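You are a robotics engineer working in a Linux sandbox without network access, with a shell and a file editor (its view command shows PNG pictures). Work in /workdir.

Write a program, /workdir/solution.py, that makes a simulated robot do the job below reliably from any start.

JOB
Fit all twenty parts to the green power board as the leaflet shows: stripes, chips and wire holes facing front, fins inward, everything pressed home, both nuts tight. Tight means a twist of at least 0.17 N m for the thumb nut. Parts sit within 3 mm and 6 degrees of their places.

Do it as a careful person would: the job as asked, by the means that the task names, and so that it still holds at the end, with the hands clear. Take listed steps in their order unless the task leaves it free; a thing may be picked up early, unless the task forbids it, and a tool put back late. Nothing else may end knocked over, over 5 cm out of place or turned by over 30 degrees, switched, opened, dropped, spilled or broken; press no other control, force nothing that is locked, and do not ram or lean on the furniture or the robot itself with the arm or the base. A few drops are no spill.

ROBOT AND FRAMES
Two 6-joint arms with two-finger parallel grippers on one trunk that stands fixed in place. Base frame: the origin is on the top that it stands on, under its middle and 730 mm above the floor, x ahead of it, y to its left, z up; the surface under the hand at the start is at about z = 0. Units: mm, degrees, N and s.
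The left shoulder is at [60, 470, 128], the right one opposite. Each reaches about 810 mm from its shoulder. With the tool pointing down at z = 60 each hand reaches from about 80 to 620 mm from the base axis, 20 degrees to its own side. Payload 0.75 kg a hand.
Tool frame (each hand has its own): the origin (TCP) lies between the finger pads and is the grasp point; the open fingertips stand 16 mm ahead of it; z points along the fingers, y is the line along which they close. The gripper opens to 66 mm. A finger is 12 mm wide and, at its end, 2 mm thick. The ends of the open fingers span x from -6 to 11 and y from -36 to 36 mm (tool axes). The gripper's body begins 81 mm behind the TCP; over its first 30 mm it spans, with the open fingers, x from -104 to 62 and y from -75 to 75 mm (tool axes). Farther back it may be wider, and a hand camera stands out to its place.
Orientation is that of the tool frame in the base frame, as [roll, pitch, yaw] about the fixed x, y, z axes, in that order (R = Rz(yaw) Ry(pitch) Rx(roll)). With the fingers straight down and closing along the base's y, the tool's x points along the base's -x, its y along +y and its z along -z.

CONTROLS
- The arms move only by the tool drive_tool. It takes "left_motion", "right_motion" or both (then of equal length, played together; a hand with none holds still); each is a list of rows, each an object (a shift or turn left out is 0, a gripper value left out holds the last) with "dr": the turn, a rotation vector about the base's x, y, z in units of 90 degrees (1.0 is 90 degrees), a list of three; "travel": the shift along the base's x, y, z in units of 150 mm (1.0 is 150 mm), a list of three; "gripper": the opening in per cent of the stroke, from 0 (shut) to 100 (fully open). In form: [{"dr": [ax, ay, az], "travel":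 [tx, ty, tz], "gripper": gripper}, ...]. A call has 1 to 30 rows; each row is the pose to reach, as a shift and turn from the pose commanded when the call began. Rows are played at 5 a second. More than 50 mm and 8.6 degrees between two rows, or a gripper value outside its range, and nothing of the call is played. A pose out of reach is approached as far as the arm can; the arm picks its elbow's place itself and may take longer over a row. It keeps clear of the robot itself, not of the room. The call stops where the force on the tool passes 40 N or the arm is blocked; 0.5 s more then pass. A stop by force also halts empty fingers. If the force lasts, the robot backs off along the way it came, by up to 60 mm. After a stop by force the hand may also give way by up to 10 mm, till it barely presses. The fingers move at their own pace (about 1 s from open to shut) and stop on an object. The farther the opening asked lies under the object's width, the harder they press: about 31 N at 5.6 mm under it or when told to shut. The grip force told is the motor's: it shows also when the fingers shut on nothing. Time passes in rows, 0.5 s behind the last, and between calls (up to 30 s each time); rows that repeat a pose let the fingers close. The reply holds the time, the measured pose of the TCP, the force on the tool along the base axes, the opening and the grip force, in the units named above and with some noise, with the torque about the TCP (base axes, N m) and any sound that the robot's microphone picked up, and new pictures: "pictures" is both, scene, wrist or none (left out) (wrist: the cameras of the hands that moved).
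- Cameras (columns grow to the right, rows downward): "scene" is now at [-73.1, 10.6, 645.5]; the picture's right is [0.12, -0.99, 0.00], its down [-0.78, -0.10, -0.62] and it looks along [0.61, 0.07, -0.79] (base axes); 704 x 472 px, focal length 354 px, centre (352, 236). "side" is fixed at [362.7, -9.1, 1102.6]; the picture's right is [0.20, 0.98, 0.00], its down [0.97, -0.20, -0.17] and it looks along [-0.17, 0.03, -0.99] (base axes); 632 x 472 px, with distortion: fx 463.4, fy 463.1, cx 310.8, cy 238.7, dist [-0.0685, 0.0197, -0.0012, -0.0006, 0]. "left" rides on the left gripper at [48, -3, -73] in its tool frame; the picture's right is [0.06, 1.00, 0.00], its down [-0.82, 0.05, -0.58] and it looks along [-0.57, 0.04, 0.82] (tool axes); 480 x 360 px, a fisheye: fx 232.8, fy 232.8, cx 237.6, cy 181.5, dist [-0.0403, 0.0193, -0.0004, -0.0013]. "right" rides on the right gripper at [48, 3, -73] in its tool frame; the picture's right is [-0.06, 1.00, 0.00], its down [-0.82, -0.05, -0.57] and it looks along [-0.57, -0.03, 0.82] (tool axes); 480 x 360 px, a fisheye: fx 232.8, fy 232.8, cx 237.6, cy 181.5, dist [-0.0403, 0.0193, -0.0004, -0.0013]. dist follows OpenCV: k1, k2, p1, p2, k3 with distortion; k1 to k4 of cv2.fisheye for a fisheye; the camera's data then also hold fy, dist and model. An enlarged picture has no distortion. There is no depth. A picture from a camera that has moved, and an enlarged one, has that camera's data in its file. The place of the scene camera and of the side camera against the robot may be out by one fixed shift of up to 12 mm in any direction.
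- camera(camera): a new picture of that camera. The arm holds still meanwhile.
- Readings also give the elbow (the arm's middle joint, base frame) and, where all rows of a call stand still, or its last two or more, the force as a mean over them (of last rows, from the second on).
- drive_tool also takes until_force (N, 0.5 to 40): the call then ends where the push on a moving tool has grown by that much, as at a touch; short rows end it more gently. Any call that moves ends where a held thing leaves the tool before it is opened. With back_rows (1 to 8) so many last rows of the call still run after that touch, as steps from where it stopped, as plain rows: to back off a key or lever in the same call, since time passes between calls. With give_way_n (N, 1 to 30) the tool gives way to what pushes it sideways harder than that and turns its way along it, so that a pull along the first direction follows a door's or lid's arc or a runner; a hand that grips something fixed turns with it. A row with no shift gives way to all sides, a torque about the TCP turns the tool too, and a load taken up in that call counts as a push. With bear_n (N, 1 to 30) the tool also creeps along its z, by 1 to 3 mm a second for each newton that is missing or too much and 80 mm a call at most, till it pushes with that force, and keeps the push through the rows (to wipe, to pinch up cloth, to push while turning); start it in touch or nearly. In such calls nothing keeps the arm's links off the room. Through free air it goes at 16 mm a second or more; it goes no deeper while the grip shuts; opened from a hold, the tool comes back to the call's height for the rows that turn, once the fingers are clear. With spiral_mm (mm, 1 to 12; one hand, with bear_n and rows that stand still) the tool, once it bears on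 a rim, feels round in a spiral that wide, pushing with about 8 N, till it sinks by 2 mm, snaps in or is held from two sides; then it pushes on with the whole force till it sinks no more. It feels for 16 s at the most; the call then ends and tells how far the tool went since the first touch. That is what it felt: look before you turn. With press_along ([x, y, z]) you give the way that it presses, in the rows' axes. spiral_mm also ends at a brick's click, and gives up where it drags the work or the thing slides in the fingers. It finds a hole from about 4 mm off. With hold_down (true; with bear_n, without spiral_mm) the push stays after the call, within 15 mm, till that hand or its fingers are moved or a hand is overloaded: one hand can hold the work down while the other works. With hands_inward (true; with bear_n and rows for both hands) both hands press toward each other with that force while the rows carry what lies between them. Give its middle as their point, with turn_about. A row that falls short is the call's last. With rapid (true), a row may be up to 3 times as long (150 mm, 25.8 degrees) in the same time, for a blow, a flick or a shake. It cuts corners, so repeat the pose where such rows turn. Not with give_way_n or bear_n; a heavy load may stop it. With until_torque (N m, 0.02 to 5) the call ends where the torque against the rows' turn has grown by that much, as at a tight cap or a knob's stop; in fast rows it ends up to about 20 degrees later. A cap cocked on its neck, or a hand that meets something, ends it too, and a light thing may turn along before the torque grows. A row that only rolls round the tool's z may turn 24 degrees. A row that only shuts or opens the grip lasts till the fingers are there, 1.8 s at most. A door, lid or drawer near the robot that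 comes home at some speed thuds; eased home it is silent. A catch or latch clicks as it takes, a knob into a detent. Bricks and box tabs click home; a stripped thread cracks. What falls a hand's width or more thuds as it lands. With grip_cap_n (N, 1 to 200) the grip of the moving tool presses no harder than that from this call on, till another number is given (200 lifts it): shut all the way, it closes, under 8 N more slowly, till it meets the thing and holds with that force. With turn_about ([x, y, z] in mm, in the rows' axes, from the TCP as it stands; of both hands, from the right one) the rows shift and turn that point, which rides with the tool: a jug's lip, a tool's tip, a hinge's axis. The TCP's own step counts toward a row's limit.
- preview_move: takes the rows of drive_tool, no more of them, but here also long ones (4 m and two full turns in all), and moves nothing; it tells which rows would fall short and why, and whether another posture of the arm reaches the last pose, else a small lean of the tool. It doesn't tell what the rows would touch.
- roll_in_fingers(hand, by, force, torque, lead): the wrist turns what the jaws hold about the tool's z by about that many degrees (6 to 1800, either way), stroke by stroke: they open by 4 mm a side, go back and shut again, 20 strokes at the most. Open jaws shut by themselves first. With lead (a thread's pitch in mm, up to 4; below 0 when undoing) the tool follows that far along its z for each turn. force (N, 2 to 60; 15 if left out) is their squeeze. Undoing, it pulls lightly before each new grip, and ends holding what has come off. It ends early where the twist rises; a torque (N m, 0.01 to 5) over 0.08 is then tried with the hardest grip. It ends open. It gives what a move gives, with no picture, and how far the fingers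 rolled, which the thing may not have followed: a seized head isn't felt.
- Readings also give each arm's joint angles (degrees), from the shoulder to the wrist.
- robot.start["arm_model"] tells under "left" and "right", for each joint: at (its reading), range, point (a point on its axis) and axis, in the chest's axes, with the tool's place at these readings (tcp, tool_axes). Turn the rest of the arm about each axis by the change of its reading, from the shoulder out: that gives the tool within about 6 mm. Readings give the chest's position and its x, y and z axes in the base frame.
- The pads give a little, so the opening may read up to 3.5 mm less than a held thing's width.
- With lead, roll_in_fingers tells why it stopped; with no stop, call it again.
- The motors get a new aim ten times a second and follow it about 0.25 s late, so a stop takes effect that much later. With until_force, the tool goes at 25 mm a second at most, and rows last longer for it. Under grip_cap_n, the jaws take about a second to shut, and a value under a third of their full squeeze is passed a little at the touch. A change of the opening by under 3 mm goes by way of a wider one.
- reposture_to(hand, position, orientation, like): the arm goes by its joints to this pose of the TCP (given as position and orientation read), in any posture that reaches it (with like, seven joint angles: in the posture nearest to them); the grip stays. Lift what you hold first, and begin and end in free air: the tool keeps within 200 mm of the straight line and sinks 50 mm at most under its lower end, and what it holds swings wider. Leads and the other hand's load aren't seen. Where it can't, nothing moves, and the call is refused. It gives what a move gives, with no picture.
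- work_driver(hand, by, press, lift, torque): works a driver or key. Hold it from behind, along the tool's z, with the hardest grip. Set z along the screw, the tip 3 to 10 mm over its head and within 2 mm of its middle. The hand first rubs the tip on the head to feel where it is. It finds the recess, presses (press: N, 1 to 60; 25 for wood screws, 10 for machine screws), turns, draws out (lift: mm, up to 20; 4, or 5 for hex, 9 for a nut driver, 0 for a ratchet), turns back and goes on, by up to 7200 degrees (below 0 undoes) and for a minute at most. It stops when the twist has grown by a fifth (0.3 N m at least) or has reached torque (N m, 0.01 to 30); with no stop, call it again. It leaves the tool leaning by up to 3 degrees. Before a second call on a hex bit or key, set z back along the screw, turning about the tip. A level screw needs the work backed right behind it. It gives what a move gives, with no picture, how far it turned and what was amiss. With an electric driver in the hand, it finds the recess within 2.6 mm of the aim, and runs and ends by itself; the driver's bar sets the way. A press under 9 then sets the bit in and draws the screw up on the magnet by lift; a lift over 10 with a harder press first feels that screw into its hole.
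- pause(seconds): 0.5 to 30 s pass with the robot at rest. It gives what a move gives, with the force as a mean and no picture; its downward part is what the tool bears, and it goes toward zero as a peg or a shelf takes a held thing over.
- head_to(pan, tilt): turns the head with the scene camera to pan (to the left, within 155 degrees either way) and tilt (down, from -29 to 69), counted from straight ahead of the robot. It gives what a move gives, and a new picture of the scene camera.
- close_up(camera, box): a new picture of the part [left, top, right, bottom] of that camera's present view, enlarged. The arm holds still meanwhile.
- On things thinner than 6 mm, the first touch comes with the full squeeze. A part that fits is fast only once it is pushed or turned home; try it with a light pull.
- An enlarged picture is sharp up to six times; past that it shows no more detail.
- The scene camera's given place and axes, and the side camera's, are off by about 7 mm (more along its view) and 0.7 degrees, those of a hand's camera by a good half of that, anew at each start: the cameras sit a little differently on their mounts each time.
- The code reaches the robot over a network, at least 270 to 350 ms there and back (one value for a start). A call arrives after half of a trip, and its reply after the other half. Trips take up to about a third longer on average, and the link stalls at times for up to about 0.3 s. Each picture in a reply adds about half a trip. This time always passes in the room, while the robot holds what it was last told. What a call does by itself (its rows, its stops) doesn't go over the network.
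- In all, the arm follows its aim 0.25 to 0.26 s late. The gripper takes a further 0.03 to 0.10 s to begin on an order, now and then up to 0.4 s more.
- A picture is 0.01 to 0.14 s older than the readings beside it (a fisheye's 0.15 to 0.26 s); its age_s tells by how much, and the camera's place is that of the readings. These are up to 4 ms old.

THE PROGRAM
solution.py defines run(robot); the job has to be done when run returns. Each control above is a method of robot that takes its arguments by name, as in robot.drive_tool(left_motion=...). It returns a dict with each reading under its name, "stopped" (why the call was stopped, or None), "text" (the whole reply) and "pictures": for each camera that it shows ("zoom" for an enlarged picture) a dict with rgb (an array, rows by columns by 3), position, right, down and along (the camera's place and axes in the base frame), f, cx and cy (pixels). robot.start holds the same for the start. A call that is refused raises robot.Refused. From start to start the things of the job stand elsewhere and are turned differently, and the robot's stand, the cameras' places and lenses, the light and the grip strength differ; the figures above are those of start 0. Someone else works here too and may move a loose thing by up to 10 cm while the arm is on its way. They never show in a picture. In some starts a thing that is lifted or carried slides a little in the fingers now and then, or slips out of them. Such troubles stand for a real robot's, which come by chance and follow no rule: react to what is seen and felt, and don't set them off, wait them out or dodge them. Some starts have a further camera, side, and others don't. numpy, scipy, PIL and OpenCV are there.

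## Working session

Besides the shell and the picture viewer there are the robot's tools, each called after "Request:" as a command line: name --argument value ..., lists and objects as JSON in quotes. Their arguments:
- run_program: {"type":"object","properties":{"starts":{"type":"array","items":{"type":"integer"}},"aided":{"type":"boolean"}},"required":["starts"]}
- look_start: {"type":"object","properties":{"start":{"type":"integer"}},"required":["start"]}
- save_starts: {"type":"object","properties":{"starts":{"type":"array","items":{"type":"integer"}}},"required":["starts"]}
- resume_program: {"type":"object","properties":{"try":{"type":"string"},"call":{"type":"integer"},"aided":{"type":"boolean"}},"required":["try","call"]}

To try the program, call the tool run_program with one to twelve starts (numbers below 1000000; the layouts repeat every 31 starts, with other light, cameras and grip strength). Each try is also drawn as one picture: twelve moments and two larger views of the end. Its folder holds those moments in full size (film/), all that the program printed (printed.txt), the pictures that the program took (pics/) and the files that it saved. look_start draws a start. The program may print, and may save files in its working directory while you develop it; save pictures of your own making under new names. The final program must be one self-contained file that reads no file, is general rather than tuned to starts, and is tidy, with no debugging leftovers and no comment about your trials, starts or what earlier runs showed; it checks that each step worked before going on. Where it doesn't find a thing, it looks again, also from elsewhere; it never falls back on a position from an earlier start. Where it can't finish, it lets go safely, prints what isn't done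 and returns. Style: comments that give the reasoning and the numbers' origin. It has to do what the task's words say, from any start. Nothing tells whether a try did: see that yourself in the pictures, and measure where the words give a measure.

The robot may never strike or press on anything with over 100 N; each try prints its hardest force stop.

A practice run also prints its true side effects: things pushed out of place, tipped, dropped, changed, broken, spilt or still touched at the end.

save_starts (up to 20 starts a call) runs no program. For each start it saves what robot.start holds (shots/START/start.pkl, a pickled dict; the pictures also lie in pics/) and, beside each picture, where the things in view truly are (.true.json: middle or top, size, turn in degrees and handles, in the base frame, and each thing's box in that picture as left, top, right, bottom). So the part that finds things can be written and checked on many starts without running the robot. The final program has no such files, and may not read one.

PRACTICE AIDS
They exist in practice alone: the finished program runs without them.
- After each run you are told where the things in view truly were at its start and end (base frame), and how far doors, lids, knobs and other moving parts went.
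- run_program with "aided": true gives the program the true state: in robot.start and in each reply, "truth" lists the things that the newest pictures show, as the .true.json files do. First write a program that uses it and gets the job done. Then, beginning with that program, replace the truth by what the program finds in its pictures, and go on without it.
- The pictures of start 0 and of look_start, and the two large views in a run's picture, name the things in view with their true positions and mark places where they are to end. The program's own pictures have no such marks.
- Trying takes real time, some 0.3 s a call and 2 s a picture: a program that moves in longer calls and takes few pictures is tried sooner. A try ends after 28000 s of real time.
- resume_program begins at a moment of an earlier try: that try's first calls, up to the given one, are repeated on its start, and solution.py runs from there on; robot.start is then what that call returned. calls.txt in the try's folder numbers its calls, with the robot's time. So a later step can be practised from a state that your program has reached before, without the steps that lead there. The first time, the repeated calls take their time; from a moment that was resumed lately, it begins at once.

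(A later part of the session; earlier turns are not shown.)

Request:
run_program --starts '[31,32,33,34,35,36,37,38,39,40,41,42]'

```text
start 31: the program ran to its end; ended at 229 s after 133 calls; force stops 0; side effects: none; picture: runs/034_start31/film.png
truly, at the start (base frame, mm): transistor heat sink middle [322.0, 416.0, 32.0], turned -77.0 degrees; transistor heat sink middle [351.0, 288.0, 32.0], turned -77.0 degrees; cooling fan middle [419.0, 298.0, 39.0], turned 13.0 degrees; clamp bar middle [393.0, 416.0, 19.0], turned -77.0 degrees; film capacitor middle [257.0, 431.0, 24.0], turned -77.0 degrees; film capacitor middle [272.0, 364.0, 24.0], turned -77.0 degrees; large transformer middle [357.0, -269.0, 33.0], turned -105.0 degrees; small transformer middle [250.0, -365.0, 24.0], turned -105.0 degrees; ring choke middle [333.0, -354.0, 31.0], turned -15.0 degrees; relay middle [187.0, -344.0, 22.0], turned -105.0 degrees; thumb nut middle [286.0, 301.0, 22.0], turned -77.0 degrees; thumb nut middle [299.0, 242.0, 22.0], turned -77.0 degrees; striped capacitor middle [197.0, 419.0, 34.0], turned -77.0 degrees; striped capacitor middle [211.0, 357.0, 34.0], turned 13.0 degrees; striped capacitor middle [224.0, 294.0, 34.0], turned 103.0 degrees; striped capacitor middle [238.0, 232.0, 34.0], turned -77.0 degrees
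truly, at the end (base frame, mm): transistor heat sink middle [322.0, 416.0, 32.0], turned -77.0 degrees; transistor heat sink middle [351.0, 288.0, 32.0], turned -77.0 degrees; cooling fan middle [419.0, 298.0, 39.0], turned 13.0 degrees; clamp bar middle [393.0, 416.0, 19.0], turned -77.0 degrees; film capacitor middle [257.0, 431.0, 24.0], turned -77.0 degrees; film capacitor middle [272.0, 364.0, 24.0], turned -77.0 degrees; large transformer middle [357.0, -269.0, 33.0], turned -105.0 degrees; small transformer middle [249.0, -365.0, 24.0], turned -105.0 degrees; ring choke middle [434.0, -89.0, 39.0], turned -90.0 degrees; relay middle [187.0, -344.0, 22.0], turned -105.0 degrees; thumb nut middle [286.0, 301.0, 22.0], turned -77.0 degrees; thumb nut middle [299.0, 242.0, 22.0], turned -77.0 degrees; striped capacitor middle [197.0, 419.0, 34.0], turned -77.0 degrees; striped capacitor middle [211.0, 357.0, 34.0], turned 13.0 degrees; striped capacitor middle [224.0, 294.0, 34.0], turned 103.0 degrees; striped capacitor middle [238.0, 232.0, 34.0], turned -77.0 degrees
TROUBLE 60 ring choke it has to be gripped anew
DONE 131 ring choke

start 32: the program ran to its end; ended at 167 s after 104 calls; force stops 0; side effects: none; picture: runs/034_start32/film.png
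truly, at the start (base frame, mm): transistor heat sink middle [331.0, 484.0, 32.0], turned -89.0 degrees; transistor heat sink middle [333.0, 353.0, 32.0], turned -89.0 degrees; cooling fan middle [402.0, 349.0, 39.0], turned 1.0 degrees; clamp bar middle [401.0, 470.0, 19.0], turned -89.0 degrees; film capacitor middle [270.0, 513.0, 24.0], turned -89.0 degrees; film capacitor middle [271.0, 444.0, 24.0], turned -89.0 degrees; large transformer middle [451.0, -199.0, 33.0], turned -79.0 degrees; small transformer middle [397.0, -332.0, 24.0], turned -79.0 degrees; ring choke middle [467.0, -285.0, 31.0], turned 11.0 degrees; relay middle [332.0, -341.0, 22.0], turned -79.0 degrees; thumb nut middle [272.0, 379.0, 22.0], turned -89.0 degrees; thumb nut middle [273.0, 319.0, 22.0], turned -89.0 degrees; striped capacitor middle [209.0, 513.0, 34.0], turned -89.0 degrees; striped capacitor middle [210.0, 449.0, 34.0], turned 1.0 degrees; striped capacitor middle [211.0, 385.0, 34.0], turned 91.0 degrees; striped capacitor middle [212.0, 322.0, 34.0], turned -89.0 degrees
truly, at the end (base frame, mm): transistor heat sink middle [331.0, 484.0, 32.0], turned -89.0 degrees; transistor heat sink middle [333.0, 353.0, 32.0], turned -89.0 degrees; cooling fan middle [402.0, 349.0, 39.0], turned 1.0 degrees; clamp bar middle [401.0, 470.0, 19.0], turned -89.0 degrees; film capacitor middle [270.0, 513.0, 24.0], turned -89.0 degrees; film capacitor middle [271.0, 444.0, 24.0], turned -89.0 degrees; large transformer middle [422.0, 34.0, 41.0], turned -90.0 degrees; small transformer middle [396.0, -332.0, 24.0], turned -79.0 degrees; ring choke middle [467.0, -286.0, 31.0], turned 11.0 degrees; relay middle [331.0, -341.0, 22.0], turned -79.0 degrees; thumb nut middle [272.0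, 379.0, 22.0], turned -89.0 degrees; thumb nut middle [273.0, 319.0, 22.0], turned -89.0 degrees; striped capacitor middle [209.0, 513.0, 34.0], turned -89.0 degrees; striped capacitor middle [210.0, 449.0, 34.0], turned 1.0 degrees; striped capacitor middle [211.0, 385.0, 34.0], turned 91.0 degrees; striped capacitor middle [212.0, 322.0, 34.0], turned -89.0 degrees
DONE 102 large transformer

start 33: the program ran to its end; ended at 493 s after 310 calls; force stops 1, the hardest at 40 N; side effects: none; picture: runs/034_start33/film.png
truly, at the start (base frame, mm): transistor heat sink middle [342.0, 416.0, 32.0], turned -95.0 degrees; transistor heat sink middle [330.0, 286.0, 32.0], turned -95.0 degrees; cooling fan middle [399.0, 274.0, 39.0], turned -5.0 degrees; clamp bar middle [409.0, 395.0, 19.0], turned -95.0 degrees; film capacitor middle [284.0, 451.0, 24.0], turned -95.0 degrees; film capacitor middle [278.0, 382.0, 24.0], turned -95.0 degrees; large transformer middle [332.0, -285.0, 33.0], turned -100.0 degrees; small transformer middle [233.0, -390.0, 24.0], turned -100.0 degrees; ring choke middle [316.0, -372.0, 31.0], turned -10.0 degrees; relay middle [169.0, -375.0, 22.0], turned -100.0 degrees; thumb nut middle [272.0, 318.0, 22.0], turned -95.0 degrees; thumb nut middle [267.0, 258.0, 22.0], turned -95.0 degrees; striped capacitor middle [223.0, 457.0, 34.0], turned -95.0 degrees; striped capacitor middle [218.0, 393.0, 34.0], turned -5.0 degrees; striped capacitor middle [212.0, 330.0, 34.0], turned 85.0 degrees; striped capacitor middle [206.0, 267.0, 34.0], turned -95.0 degrees
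truly, at the end (base frame, mm): transistor heat sink middle [342.0, 416.0, 32.0], turned -95.0 degrees; transistor heat sink middle [330.0, 286.0, 32.0], turned -95.0 degrees; cooling fan middle [399.0, 274.0, 39.0], turned -5.0 degrees; clamp bar middle [409.0, 395.0, 19.0], turned -95.0 degrees; film capacitor middle [284.0, 451.0, 24.0], turned -95.0 degrees; film capacitor middle [278.0, 382.0, 24.0], turned -95.0 degrees; large transformer middle [332.0, -285.0, 33.0], turned -100.0 degrees; small transformer middle [233.0, -390.0, 24.0], turned -100.0 degrees; ring choke middle [316.0, -372.0, 31.0], turned -10.0 degrees; relay middle [169.0, -375.0, 22.0], turned -100.0 degrees; thumb nut middle [272.0, 318.0, 22.0], turned -95.0 degrees; thumb nut middle [267.0, 258.0, 22.0], turned -95.0 degrees; striped capacitor middle [223.0, 457.0, 34.0], turned -95.0 degrees; striped capacitor middle [218.0, 393.0, 34.0], turned -5.0 degrees; striped capacitor middle [212.0, 330.0, 34.0], turned 85.0 degrees; striped capacitor middle [206.0, 267.0, 34.0], turned -95.0 degrees
TROUBLE 143 terminal block it would not go in
TROUBLE 228 terminal block it would not go in
TROUBLE 303 terminal block it is not seen in the fingers

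start 34: the program ran to its end; ended at 182 s after 110 calls; force stops 0; side effects: none; picture: runs/034_start34/film.png
truly, at the start (base frame, mm): transistor heat sink middle [362.0, 493.0, 32.0], turned -90.0 degrees; transistor heat sink middle [361.0, 362.0, 32.0], turned -90.0 degrees; cooling fan middle [430.0, 356.0, 39.0], turned 0.0 degrees; clamp bar middle [431.0, 477.0, 19.0], turned -90.0 degrees; film capacitor middle [301.0, 522.0, 24.0], turned -90.0 degrees; film capacitor middle [301.0, 453.0, 24.0], turned -90.0 degrees; large transformer middle [459.0, -242.0, 33.0], turned -101.0 degrees; small transformer middle [359.0, -345.0, 24.0], turned -101.0 degrees; ring choke middle [442.0, -328.0, 31.0], turned -11.0 degrees; relay middle [295.0, -328.0, 22.0], turned -101.0 degrees; thumb nut middle [301.0, 388.0, 22.0], turned -90.0 degrees; thumb nut middle [300.0, 328.0, 22.0], turned -90.0 degrees; striped capacitor middle [240.0, 523.0, 34.0], turned -90.0 degrees; striped capacitor middle [240.0, 460.0, 34.0], turned 0.0 degrees; striped capacitor middle [239.0, 396.0, 34.0], turned 90.0 degrees; striped capacitor middle [239.0, 332.0, 34.0], turned -90.0 degrees
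truly, at the end (base frame, mm): transistor heat sink middle [362.0, 493.0, 32.0], turned -90.0 degrees; transistor heat sink middle [361.0, 362.0, 32.0], turned -90.0 degrees; cooling fan middle [430.0, 356.0, 39.0], turned 0.0 degrees; clamp bar middle [431.0, 477.0, 19.0], turned -90.0 degrees; film capacitor middle [301.0, 522.0, 24.0], turned -90.0 degrees; film capacitor middle [301.0, 453.0, 24.0], turned -90.0 degrees; large transformer middle [459.0, -242.0, 33.0], turned -101.0 degrees; small transformer middle [359.0, -345.0, 24.0], turned -101.0 degrees; ring choke middle [442.0, -328.0, 31.0], turned -11.0 degrees; relay middle [295.0, -328.0, 22.0], turned -101.0 degrees; thumb nut middle [301.0, 388.0, 22.0], turned -90.0 degrees; thumb nut middle [300.0, 328.0, 22.0], turned -90.0 degrees; striped capacitor middle [240.0, 523.0, 34.0], turned -90.0 degrees; striped capacitor middle [240.0, 460.0, 34.0], turned 0.0 degrees; striped capacitor middle [246.0, 291.0, 23.0], turned 41.0 degrees; striped capacitor middle [290.0, 101.0, 42.0], turned -90.0 degrees
DONE 108 striped capacitor 2

start 35: the program ran to its end; ended at 201 s after 117 calls; force stops 0; side effects: none; picture: runs/034_start35/film.png
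truly, at the start (base frame, mm): transistor heat sink middle [332.0, 424.0, 32.0], turned -94.0 degrees; transistor heat sink middle [322.0, 294.0, 32.0], turned -94.0 degrees; cooling fan middle [391.0, 283.0, 39.0], turned -4.0 degrees; clamp bar middle [400.0, 403.0, 19.0], turned -94.0 degrees; film capacitor middle [274.0, 458.0, 24.0], turned -94.0 degrees; film capacitor middle [269.0, 389.0, 24.0], turned -94.0 degrees; large transformer middle [392.0, -245.0, 33.0], turned -87.0 degrees; small transformer middle [320.0, -369.0, 24.0], turned -87.0 degrees; ring choke middle [396.0, -333.0, 31.0], turned 3.0 degrees; relay middle [254.0, -369.0, 22.0], turned -87.0 degrees; thumb nut middle [264.0, 325.0, 22.0], turned -94.0 degrees; thumb nut middle [259.0, 265.0, 22.0], turned -94.0 degrees; striped capacitor middle [213.0, 464.0, 34.0], turned -94.0 degrees; striped capacitor middle [208.0, 400.0, 34.0], turned -4.0 degrees; striped capacitor middle [203.0, 337.0, 34.0], turned 86.0 degrees; striped capacitor middle [198.0, 273.0, 34.0], turned -94.0 degrees
truly, at the end (base frame, mm): transistor heat sink middle [332.0, 424.0, 32.0], turned -94.0 degrees; transistor heat sink middle [322.0, 294.0, 32.0], turned -94.0 degrees; cooling fan middle [391.0, 283.0, 39.0], turned -4.0 degrees; clamp bar middle [400.0, 403.0, 19.0], turned -94.0 degrees; film capacitor middle [274.0, 458.0, 24.0], turned -94.0 degrees; film capacitor middle [269.0, 389.0, 24.0], turned -94.0 degrees; large transformer middle [392.0, -245.0, 33.0], turned -87.0 degrees; small transformer middle [320.0, -369.0, 24.0], turned -87.0 degrees; ring choke middle [396.0, -333.0, 31.0], turned 3.0 degrees; relay middle [254.0, -369.0, 22.0], turned -87.0 degrees; thumb nut middle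 [264.0, 325.0, 22.0], turned -94.0 degrees; thumb nut middle [259.0, 265.0, 22.0], turned -94.0 degrees; striped capacitor middle [213.0, 464.0, 34.0], turned -94.0 degrees; striped capacitor middle [208.0, 400.0, 34.0], turned -4.0 degrees; striped capacitor middle [203.0, 337.0, 34.0], turned 86.0 degrees; striped capacitor middle [198.0, 273.0, 34.0], turned -94.0 degrees
TROUBLE 62 terminal block it is not where it was
TROUBLE 81 terminal block it is not where it was
  return fnb._ureduce(a, func=_nanmedian, keepdims=keepdims,
TROUBLE 115 terminal block it is not where it was

start 36: the program ran to its end; ended at 121 s after 85 calls; force stops 0; side effects: none; picture: runs/034_start36/film.png
truly, at the start (base frame, mm): transistor heat sink middle [346.0, 451.0, 32.0], turned -96.0 degrees; transistor heat sink middle [333.0, 320.0, 32.0], turned -96.0 degrees; cooling fan middle [401.0, 308.0, 39.0], turned -6.0 degrees; clamp bar middle [413.0, 428.0, 19.0], turned -96.0 degrees; film capacitor middle [289.0, 485.0, 24.0], turned -96.0 degrees; film capacitor middle [282.0, 417.0, 24.0], turned -96.0 degrees; large transformer middle [470.0, -242.0, 33.0], turned -94.0 degrees; small transformer middle [383.0, -356.0, 24.0], turned -94.0 degrees; ring choke middle [463.0, -330.0, 31.0], turned -4.0 degrees; relay middle [317.0, -348.0, 22.0], turned -94.0 degrees; thumb nut middle [275.0, 353.0, 22.0], turned -96.0 degrees; thumb nut middle [269.0, 293.0, 22.0], turned -96.0 degrees; striped capacitor middle [228.0, 492.0, 34.0], turned -96.0 degrees; striped capacitor middle [221.0, 429.0, 34.0], turned -6.0 degrees; striped capacitor middle [215.0, 366.0, 34.0], turned 84.0 degrees; striped capacitor middle [209.0, 302.0, 34.0], turned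 -96.0 degrees
truly, at the end (base frame, mm): transistor heat sink middle [346.0, 451.0, 32.0], turned -96.0 degrees; transistor heat sink middle [333.0, 320.0, 32.0], turned -96.0 degrees; cooling fan middle [401.0, 308.0, 39.0], turned -6.0 degrees; clamp bar middle [413.0, 428.0, 19.0], turned -96.0 degrees; film capacitor middle [289.0, 485.0, 24.0], turned -96.0 degrees; film capacitor middle [338.0, 112.0, 32.0], turned 90.0 degrees; large transformer middle [470.0, -242.0, 33.0], turned -94.0 degrees; small transformer middle [383.0, -356.0, 24.0], turned -94.0 degrees; ring choke middle [463.0, -330.0, 31.0], turned -4.0 degrees; relay middle [317.0, -348.0, 22.0], turned -94.0 degrees; thumb nut middle [275.0, 353.0, 22.0], turned -96.0 degrees; thumb nut middle [269.0, 293.0, 22.0], turned -96.0 degrees; striped capacitor middle [228.0, 492.0, 34.0], turned -96.0 degrees; striped capacitor middle [221.0, 429.0, 34.0], turned -6.0 degrees; striped capacitor middle [215.0, 366.0, 34.0], turned 84.0 degrees; striped capacitor middle [209.0, 302.0, 34.0], turned -96.0 degrees
DONE 83 right film capacitor

start 37: the program ran to its end; ended at 235 s after 142 calls; force stops 0; side effects: none; picture: runs/034_start37/film.png
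truly, at the start (base frame, mm): transistor heat sink middle [327.0, 418.0, 32.0], turned -89.0 degrees; transistor heat sink middle [329.0, 288.0, 32.0], turned -89.0 degrees; cooling fan middle [398.0, 283.0, 39.0], turned 1.0 degrees; clamp bar middle [396.0, 404.0, 19.0], turned -89.0 degrees; film capacitor middle [266.0, 447.0, 24.0], turned -89.0 degrees; film capacitor middle [267.0, 378.0, 24.0], turned -89.0 degrees; large transformer middle [405.0, -308.0, 33.0], turned -108.0 degrees; small transformer middle [294.0, -398.0, 24.0], turned -108.0 degrees; ring choke middle [378.0, -391.0, 31.0], turned -18.0 degrees; relay middle [232.0, -375.0, 22.0], turned -108.0 degrees; thumb nut middle [268.0, 313.0, 22.0], turned -89.0 degrees; thumb nut middle [269.0, 253.0, 22.0], turned -89.0 degrees; striped capacitor middle [204.0, 447.0, 34.0], turned -89.0 degrees; striped capacitor middle [205.0, 383.0, 34.0], turned 1.0 degrees; striped capacitor middle [206.0, 319.0, 34.0], turned 91.0 degrees; striped capacitor middle [207.0, 256.0, 34.0], turned -89.0 degrees
truly, at the end (base frame, mm): transistor heat sink middle [327.0, 418.0, 32.0], turned -89.0 degrees; transistor heat sink middle [329.0, 288.0, 32.0], turned -89.0 degrees; cooling fan middle [398.0, 283.0, 39.0], turned 1.0 degrees; clamp bar middle [396.0, 404.0, 19.0], turned -89.0 degrees; film capacitor middle [266.0, 447.0, 24.0], turned -89.0 degrees; film capacitor middle [267.0, 378.0, 24.0], turned -89.0 degrees; large transformer middle [405.0, -308.0, 33.0], turned -108.0 degrees; small transformer middle [294.0, -398.0, 24.0], turned -108.0 degrees; ring choke middle [378.0, -391.0, 31.0], turned -18.0 degrees; relay middle [232.0, -375.0, 22.0], turned -108.0 degrees; thumb nut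 middle [268.0, 313.0, 22.0], turned -89.0 degrees; thumb nut middle [269.0, 253.0, 22.0], turned -89.0 degrees; striped capacitor middle [204.0, 447.0, 34.0], turned -89.0 degrees; striped capacitor middle [205.0, 383.0, 34.0], turned 1.0 degrees; striped capacitor middle [206.0, 319.0, 34.0], turned 91.0 degrees; striped capacitor middle [207.0, 256.0, 34.0], turned -89.0 degrees
TROUBLE 77 blue card the fingers did not get it
DONE 139 blue card

start 38: the program ran to its end; ended at 252 s after 151 calls; force stops 0; side effects: none; picture: runs/034_start38/film.png
truly, at the start (base frame, mm): transistor heat sink middle [333.0, 425.0, 32.0], turned -92.0 degrees; transistor heat sink middle [328.0, 294.0, 32.0], turned -92.0 degrees; cooling fan middle [397.0, 286.0, 39.0], turned -2.0 degrees; clamp bar middle [401.0, 407.0, 19.0], turned -92.0 degrees; film capacitor middle [273.0, 456.0, 24.0], turned -92.0 degrees; film capacitor middle [271.0, 387.0, 24.0], turned -92.0 degrees; large transformer middle [374.0, -266.0, 33.0], turned -94.0 degrees; small transformer middle [289.0, -381.0, 24.0], turned -94.0 degrees; ring choke middle [369.0, -353.0, 31.0], turned -4.0 degrees; relay middle [223.0, -373.0, 22.0], turned -94.0 degrees; thumb nut middle [268.0, 323.0, 22.0], turned -92.0 degrees; thumb nut middle [266.0, 263.0, 22.0], turned -92.0 degrees; striped capacitor middle [212.0, 459.0, 34.0], turned -92.0 degrees; striped capacitor middle [210.0, 396.0, 34.0], turned -2.0 degrees; striped capacitor middle [207.0, 332.0, 34.0], turned 88.0 degrees; striped capacitor middle [205.0, 269.0, 34.0], turned -92.0 degrees
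truly, at the end (base frame, mm): transistor heat sink middle [333.0, 425.0, 32.0], turned -92.0 degrees; transistor heat sink middle [333.0, 80.0, 40.0], turned 90.0 degrees; cooling fan middle [397.0, 286.0, 39.0], turned -2.0 degrees; clamp bar middle [401.0, 407.0, 19.0], turned -92.0 degrees; film capacitor middle [273.0, 456.0, 24.0], turned -92.0 degrees; film capacitor middle [271.0, 387.0, 24.0], turned -92.0 degrees; large transformer middle [374.0, -266.0, 33.0], turned -94.0 degrees; small transformer middle [289.0, -381.0, 24.0], turned -94.0 degrees; ring choke middle [369.0, -353.0, 31.0], turned -4.0 degrees; relay middle [223.0, -373.0, 22.0], turned -94.0 degrees; thumb nut middle [268.0, 323.0, 22.0], turned -92.0 degrees; thumb nut middle [266.0, 263.0, 22.0], turned -92.0 degrees; striped capacitor middle [212.0, 459.0, 34.0], turned -92.0 degrees; striped capacitor middle [210.0, 396.0, 34.0], turned -2.0 degrees; striped capacitor middle [207.0, 332.0, 34.0], turned 88.0 degrees; striped capacitor middle [205.0, 269.0, 34.0], turned -92.0 degrees
TROUBLE 60 front heat sink it has to be gripped anew
TROUBLE 88 front heat sink it is not where it was
DONE 149 front heat sink

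start 39: the program ran to its end; ended at 146 s after 99 calls; force stops 0; side effects: none; picture: runs/034_start39/film.png
truly, at the start (base frame, mm): transistor heat sink middle [353.0, 419.0, 32.0], turned -83.0 degrees; transistor heat sink middle [368.0, 288.0, 32.0], turned -83.0 degrees; cooling fan middle [437.0, 291.0, 39.0], turned 7.0 degrees; clamp bar middle [423.0, 411.0, 19.0], turned -83.0 degrees; film capacitor middle [289.0, 440.0, 24.0], turned -83.0 degrees; film capacitor middle [297.0, 372.0, 24.0], turned -83.0 degrees; large transformer middle [412.0, -281.0, 33.0], turned -75.0 degrees; small transformer middle [367.0, -417.0, 24.0], turned -75.0 degrees; ring choke middle [434.0, -366.0, 31.0], turned 15.0 degrees; relay middle [302.0, -430.0, 22.0], turned -75.0 degrees; thumb nut middle [305.0, 308.0, 22.0], turned -83.0 degrees; thumb nut middle [312.0, 248.0, 22.0], turned -83.0 degrees; striped capacitor middle [228.0, 434.0, 34.0], turned -83.0 degrees; striped capacitor middle [236.0, 371.0, 34.0], turned 7.0 degrees; striped capacitor middle [243.0, 308.0, 34.0], turned 97.0 degrees; striped capacitor middle [251.0, 244.0, 34.0], turned -83.0 degrees
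truly, at the end (base frame, mm): transistor heat sink middle [353.0, 419.0, 32.0], turned -83.0 degrees; transistor heat sink middle [368.0, 288.0, 32.0], turned -83.0 degrees; cooling fan middle [437.0, 291.0, 39.0], turned 7.0 degrees; clamp bar middle [423.0, 411.0, 19.0], turned -83.0 degrees; film capacitor middle [289.0, 440.0, 24.0], turned -83.0 degrees; film capacitor middle [297.0, 372.0, 24.0], turned -83.0 degrees; large transformer middle [412.0, -281.0, 33.0], turned -75.0 degrees; small transformer middle [348.0, 4.0, 32.0], turned -90.0 degrees; ring choke middle [434.0, -366.0, 31.0], turned 15.0 degrees; relay middle [302.0, -430.0, 22.0], turned -75.0 degrees; thumb nut middle [305.0, 308.0, 22.0], turned -83.0 degrees; thumb nut middle [312.0, 248.0, 22.0], turned -83.0 degrees; striped capacitor middle [228.0, 434.0, 34.0], turned -83.0 degrees; striped capacitor middle [236.0, 371.0, 34.0], turned 7.0 degrees; striped capacitor middle [243.0, 308.0, 34.0], turned 97.0 degrees; striped capacitor middle [251.0, 244.0, 34.0], turned -83.0 degrees
TROUBLE 54 small transformer it is not where it was
DONE 97 small transformer

start 40: the program ran to its end; ended at 173 s after 103 calls; force stops 0; side effects: none; picture: runs/034_start40/film.png
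truly, at the start (base frame, mm): transistor heat sink middle [317.0, 404.0, 32.0], turned -84.0 degrees; transistor heat sink middle [331.0, 274.0, 32.0], turned -84.0 degrees; cooling fan middle [401.0, 276.0, 39.0], turned 6.0 degrees; clamp bar middle [388.0, 396.0, 19.0], turned -84.0 degrees; film capacitor middle [254.0, 426.0, 24.0], turned -84.0 degrees; film capacitor middle [261.0, 357.0, 24.0], turned -84.0 degrees; large transformer middle [367.0, -322.0, 33.0], turned -127.0 degrees; small transformer middle [233.0, -372.0, 24.0], turned -127.0 degrees; ring choke middle [315.0, -393.0, 31.0], turned -37.0 degrees; relay middle [182.0, -330.0, 22.0], turned -127.0 degrees; thumb nut middle [268.0, 293.0, 22.0], turned -84.0 degrees; thumb nut middle [275.0, 234.0, 22.0], turned -84.0 degrees; striped capacitor middle [193.0, 420.0, 34.0], turned -84.0 degrees; striped capacitor middle [200.0, 357.0, 34.0], turned 6.0 degrees; striped capacitor middle [207.0, 294.0, 34.0], turned 96.0 degrees; striped capacitor middle [214.0, 230.0, 34.0], turned -84.0 degrees
truly, at the end (base frame, mm): transistor heat sink middle [317.0, 404.0, 32.0], turned -84.0 degrees; transistor heat sink middle [331.0, 274.0, 32.0], turned -84.0 degrees; cooling fan middle [401.0, 276.0, 39.0], turned 6.0 degrees; clamp bar middle [388.0, 396.0, 19.0], turned -84.0 degrees; film capacitor middle [254.0, 426.0, 24.0], turned -84.0 degrees; film capacitor middle [261.0, 357.0, 24.0], turned -84.0 degrees; large transformer middle [367.0, -322.0, 33.0], turned -127.0 degrees; small transformer middle [233.0, -372.0, 24.0], turned -127.0 degrees; ring choke middle [434.0, -89.0, 39.0], turned 90.0 degrees; relay middle [182.0, -330.0, 22.0], turned -127.0 degrees; thumb nut middle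 [268.0, 293.0, 22.0], turned -84.0 degrees; thumb nut middle [275.0, 234.0, 22.0], turned -84.0 degrees; striped capacitor middle [193.0, 420.0, 34.0], turned -84.0 degrees; striped capacitor middle [200.0, 357.0, 34.0], turned 6.0 degrees; striped capacitor middle [207.0, 294.0, 34.0], turned 96.0 degrees; striped capacitor middle [214.0, 230.0, 34.0], turned -84.0 degrees
DONE 101 ring choke

start 41: the program ran to its end; ended at 134 s after 85 calls; force stops 0; side effects: none; picture: runs/034_start41/film.png
truly, at the start (base frame, mm): transistor heat sink middle [407.0, 474.0, 32.0], turned -94.0 degrees; transistor heat sink middle [397.0, 343.0, 32.0], turned -94.0 degrees; cooling fan middle [466.0, 333.0, 39.0], turned -4.0 degrees; clamp bar middle [475.0, 454.0, 19.0], turned -94.0 degrees; film capacitor middle [348.0, 507.0, 24.0], turned -94.0 degrees; film capacitor middle [343.0, 438.0, 24.0], turned -94.0 degrees; large transformer middle [319.0, -227.0, 33.0], turned -99.0 degrees; small transformer middle [223.0, -334.0, 24.0], turned -99.0 degrees; ring choke middle [305.0, -314.0, 31.0], turned -9.0 degrees; relay middle [159.0, -321.0, 22.0], turned -99.0 degrees; thumb nut middle [339.0, 374.0, 22.0], turned -94.0 degrees; thumb nut middle [335.0, 314.0, 22.0], turned -94.0 degrees; striped capacitor middle [287.0, 512.0, 34.0], turned -94.0 degrees; striped capacitor middle [283.0, 449.0, 34.0], turned -4.0 degrees; striped capacitor middle [278.0, 385.0, 34.0], turned 86.0 degrees; striped capacitor middle [274.0, 322.0, 34.0], turned -94.0 degrees
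truly, at the end (base frame, mm): transistor heat sink middle [407.0, 474.0, 32.0], turned -94.0 degrees; transistor heat sink middle [397.0, 343.0, 32.0], turned -94.0 degrees; cooling fan middle [466.0, 333.0, 39.0], turned -4.0 degrees; clamp bar middle [475.0, 454.0, 19.0], turned -94.0 degrees; film capacitor middle [348.0, 507.0, 24.0], turned -94.0 degrees; film capacitor middle [343.0, 438.0, 24.0], turned -94.0 degrees; large transformer middle [422.0, 34.0, 41.0], turned 90.0 degrees; small transformer middle [223.0, -335.0, 24.0], turned -99.0 degrees; ring choke middle [305.0, -315.0, 31.0], turned -9.0 degrees; relay middle [158.0, -321.0, 22.0], turned -99.0 degrees; thumb nut middle [339.0, 374.0, 22.0], turned -94.0 degrees; thumb nut middle [335.0, 314.0, 22.0], turned -94.0 degrees; striped capacitor middle [287.0, 512.0, 34.0], turned -94.0 degrees; striped capacitor middle [283.0, 449.0, 34.0], turned -4.0 degrees; striped capacitor middle [278.0, 385.0, 34.0], turned 86.0 degrees; striped capacitor middle [274.0, 322.0, 34.0], turned -94.0 degrees
DONE 83 large transformer

start 42: the program ran to its end; ended at 242 s after 141 calls; force stops 0; side effects: pb fuse on the floor; picture: runs/034_start42/film.png
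truly, at the start (base frame, mm): transistor heat sink middle [323.0, 436.0, 32.0], turned -90.0 degrees; transistor heat sink middle [323.0, 305.0, 32.0], turned -90.0 degrees; cooling fan middle [392.0, 300.0, 39.0], turned 0.0 degrees; clamp bar middle [392.0, 421.0, 19.0], turned -90.0 degrees; film capacitor middle [262.0, 465.0, 24.0], turned -90.0 degrees; film capacitor middle [262.0, 396.0, 24.0], turned -90.0 degrees; large transformer middle [336.0, -319.0, 33.0], turned -115.0 degrees; small transformer middle [215.0, -396.0, 24.0], turned -115.0 degrees; ring choke middle [300.0, -399.0, 31.0], turned -25.0 degrees; relay middle [157.0, -365.0, 22.0], turned -115.0 degrees; thumb nut middle [262.0, 332.0, 22.0], turned -90.0 degrees; thumb nut middle [262.0, 272.0, 22.0], turned -90.0 degrees; striped capacitor middle [201.0, 466.0, 34.0], turned -90.0 degrees; striped capacitor middle [201.0, 402.0, 34.0], turned 0.0 degrees; striped capacitor middle [201.0, 339.0, 34.0], turned 90.0 degrees; striped capacitor middle [201.0, 275.0, 34.0], turned -90.0 degrees
truly, at the end (base frame, mm): transistor heat sink middle [323.0, 436.0, 32.0], turned -90.0 degrees; transistor heat sink middle [323.0, 305.0, 32.0], turned -90.0 degrees; cooling fan middle [392.0, 300.0, 39.0], turned 0.0 degrees; clamp bar middle [392.0, 421.0, 19.0], turned -90.0 degrees; film capacitor middle [262.0, 465.0, 24.0], turned -90.0 degrees; film capacitor middle [262.0, 396.0, 24.0], turned -90.0 degrees; large transformer middle [336.0, -319.0, 33.0], turned -115.0 degrees; small transformer middle [215.0, -396.0, 24.0], turned -115.0 degrees; ring choke middle [299.0, -399.0, 31.0], turned -25.0 degrees; relay middle [156.0, -365.0, 22.0], turned -115.0 degrees; thumb nut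 middle [262.0, 332.0, 22.0], turned -90.0 degrees; thumb nut middle [262.0, 272.0, 22.0], turned -90.0 degrees; striped capacitor middle [201.0, 466.0, 34.0], turned -90.0 degrees; striped capacitor middle [201.0, 402.0, 34.0], turned 0.0 degrees; striped capacitor middle [201.0, 339.0, 34.0], turned 90.0 degrees; striped capacitor middle [201.0, 275.0, 34.0], turned -90.0 degrees
  return fnb._ureduce(a, func=_nanmedian, keepdims=keepdims,
TROUBLE 96 fuse it is not where it was
TROUBLE 121 fuse it is not where it was
TROUBLE 140 fuse it is not where it was
```

```bash
cd /workdir && wc -l src/*.py exp/full.py exp/drop.py build.py && cat build.py && cat dev/params.json
```

```text
   201 src/a_geo.py
   310 src/b_see.py
   205 src/c_models.py
   408 src/d_arm.py
   102 src/e_kit.py
   100 src/f_bench.py
   130 src/g_plan.py
   502 src/h_job.py
    31 src/z_dbg.py
    41 exp/full.py
    35 exp/drop.py
    28 build.py
  2093 total
"""build.py [main file] [state file]: writes solution.py (dev build keeps #DBG lines)."""
import sys, re, json, pickle, base64, zlib, os
PV=json.load(open('/workdir/dev/params.json'))
def bake(s):
    def f(m):
        v=PV.get(m.group(1),float(m.group(2))); v=round(v,2); return str(int(v)) if v==int(v) else str(v)
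    return re.sub(r"P\('([\w.]+)', (-?[\d.]+)\)",f,s)
main=sys.argv[1]
parts=[open(f'/workdir/src/{n}.py').read() for n in ('a_geo','b_see','c_models','d_arm','e_kit','f_bench','g_plan','h_job','z_dbg')]
s=bake('\n\n'.join(parts))
if len(sys.argv)>2:
    s+='''

def restore(robot):
    import base64, zlib
    d = _pk.loads(zlib.decompress(base64.b64decode(%r)))
    job = Job.__new__(Job); job.link = Link(robot); job.bench = Bench(job.link); job.bench.__dict__.update(d['bench'])
    job.bench.first_views = [dbg_unpack(v) for v in d['views']]; job.arms = {}; DBG.n = d['n']; parts = job.bench.parts
    for p, st in zip(parts, d['parts']): p.T, p.state, p.tried = st
    for side, v in d['arms'].items():
        a = job.arms[side] = Arm.__new__(Arm); a.__dict__.update(v); a.link = job.link
        h = d['held'][side]; a.held = h and (parts[h[0]].shape, h[1])
        if h: parts[h[0]].planned = inv(h[1])
    return job
''' % base64.b64encode(zlib.compress(open(sys.argv[2],'rb').read())).decode()
s+='\n\n'+open(main).read()
open('/workdir/solution.py','w').write(s)
compile(s,'solution.py','exec')
{
"at.barx": 93.056,
"at.bary": 49.971,
"at.bluex": -10.439,
"at.bluey": 72.262,
"at.cap1x": -97.782,
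"at.cap1y": 96.141,
"at.cap2x": -97.729,
"at.cap2y": 32.269,
"at.cap3x": -97.762,
"at.cap3y": -31.442,
"at.cap4x": -97.844,
"at.cap4y": -95.26,
"at.chkx": 66.081,
"at.chky": -52.034,
"at.fanx": 93.015,
"at.fany": -71.014,
"at.film1x": -36.807,
"at.film1y": 94.637,
"at.film2x": -36.807,
"at.film2y": 25.531,
"at.fusex": -78.061,
"at.fusey": 77.089,
"at.fusez": 12.0,
"at.hs1x": 21.205,
"at.hs1y": 65.504,
"at.hs2x": 21.325,
"at.hs2y": -65.452,
"at.lTx": 66.071,
"at.lTy": 35.972,
"at.nut1x": -36.75,
"at.nut1y": -38.948,
"at.nut2x": -36.735,
"at.nut2y": -98.946,
"at.redx": -14.342,
"at.redy": -12.213,
"at.relayx": -78.01,
"at.relayy": -81.047,
"at.sTx": -11.968,
"at.sTy": -84.539,
"at.termx": -78.09,
"at.termy": -3.951,
"bar.h": 9.0,
"bar.hr": 3.0,
"bar.hy": 30.0,
"blue.c0": -6.256,
"blue.c1": 14.092,
"blue.cz0": 17.504,
"blue.cz1": 25.696,
"blue.h": 36.33,
"blue.y": 25.809,
"cap.b": 1.2,
"cap.d": 11.0,
"cap.h": 44.5,
"cap.r": 15.0,
"cap.s": 27.5,
"cap.s0": 3.0,
"card.cx": -4.06,
"card.t": 0.872,
"chk.a": 2.689,
"chk.b": 1.896,
"chk.bb": 0.6,
"chk.bh": 3.919,
"chk.bx": 10.92,
"chk.by": 17.962,
"chk.cr": 16.3,
"chk.cw": 7.5,
"chk.i": 6.994,
"chk.r": 17.985,
"chk.t": 0.6,
"chk.w": 8.879,
"chk.z": 21.905,
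"cl.h": 12.0,
"cl.s0": 20.1,
"cl.s1": 22.0,
"cl.sh": 10.0,
"cl.sx": 2.9,
"cl.x": -82.0,
"cl.x0": 5.4,
"cl.x1": 7.4,
"cl.y": -64.0,
"cl.y0": 11.7,
"cl.y1": 17.3,
"cl.z": 4.0,
"f.far": -2.65,
"f.fx": -16.417,
"f.near": 7.888,
"f.nx": 15.3,
"f.ny": 3.629,
"f.oy": 19.673,
"fan.h": 50.0,
"fan.hub": 9.0,
"fan.w": 7.5,
"film.h": 25.0,
"fuse.c": 10.5,
"fuse.l": 19.0,
"fuse.r": 5.15,
"fuse.t": 4.8,
"g.b": 0.0,
"g.h": 17.4,
"g.x": 50.0,
"g.x0": 19.2,
"g.x1": 25.7,
"g.x2": 28.7,
"g.y": 125.0,
"g.y0": 8.2,
"g.y1": 11.0,
"hs.back": 12.0,
"hs.front": -12.0,
"hs.h": 41.6,
"hs.t0": 14.0,
"hs.t1": 30.0,
"hs.tx": 17.0,
"hs.tz0": 12.0,
"hs.tz1": 33.8,
"hs.y": 45.0,
"lT.b": 1.0,
"lT.bb": 0.6,
"lT.bh": 5.012,
"lT.bx": 22.028,
"lT.by": 21.527,
"lT.c0": 8.819,
"lT.c1": 38.942,
"lT.cb": 5.0,
"lT.cx": 20.725,
"lT.cy": 17.879,
"lT.h": 44.05,
"lT.tx": 7.007,
"lT.ty": 27.11,
"lT.x": 10.669,
"lT.y": 27.107,
"lT.z": 4.865,
"mat.Lx": 125.035,
"mat.Ly": 122.526,
"mat.Rx": 100.05,
"mat.Ry": 110.045,
"mat.z": -10.197,
"nut.h": 15.8,
"nut.hole": 2.9,
"nut.r": 11.5,
"nut.z": 5.5,
"pcb.capa": 127.0,
"pcb.capr": 15.8,
"pcb.cx": 11.8,
"pcb.cy": 18.8,
"pcb.fx": 8.3,
"pcb.fy": 16.8,
"pcb.hole": 1.35,
"pcb.hx": 12.8,
"pcb.hy": 45.8,
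"pcb.line": 0.4,
"pcb.lx": 22.8,
"pcb.ly": 27.8,
"pcb.ring": 3.0,
"pcb.rx": 10.8,
"pcb.ry": 15.8,
"pcb.sx": 13.3,
"pcb.sy": 14.3,
"pcb.x": 100.0,
"pcb.y": 140.0,
"post.h": 39.0,
"post.r": 4.2,
"post.s": 2.5,
"post.top": 62.5,
"post.x": 50.0,
"post.y0": 30.0,
"post.y1": 90.0,
"red.c0": -4.864,
"red.c1": 10.841,
"red.cz0": 17.301,
"red.cz1": 25.48,
"red.h": 36.314,
"red.y": 19.823,
"relay.b": 1.0,
"relay.h": 22.0,
"relay.x": 10.0,
"relay.y": 15.0,
"s.h": 10.0,
"s.hx": 5.0,
"s.wx": 3.7,
"s.wy": 4.5,
"sT.b": 1.0,
"sT.bb": 0.6,
"sT.bh": 4.925,
"sT.bx": 12.45,
"sT.by": 10.732,
"sT.c0": 8.815,
"sT.c1": 19.851,
"sT.cb": 2.466,
"sT.cx": 11.736,
"sT.cy": 8.937,
"sT.h": 25.074,
"sT.tx": 3.752,
"sT.ty": 13.533,
"sT.x": 6.084,
"sT.y": 13.706,
"sT.z": 4.981,
"sb.hy": 26.0,
"sb.x": -14.0,
"sb.y": -100.0,
"sr.hy": 20.0,
"sr.x": -47.0,
"sr.y": -94.0,
"st.h": 10.0,
"st.hx": 7.5,
"st.hy": 13.0,
"st.wx": 3.2,
"st.wy": 3.2,
"st.x": -80.0,
"st.y": -118.0,
"term.b": 0.8,
"term.h": 16.0,
"term.p": 7.618,
"term.sr": 2.378,
"term.sx": -0.014,
"term.sz": 0.1,
"term.wh": 3.079,
"term.ww": 2.289,
"term.wz": 6.987,
"term.x": 7.015,
"term.y": 12.016
}
```

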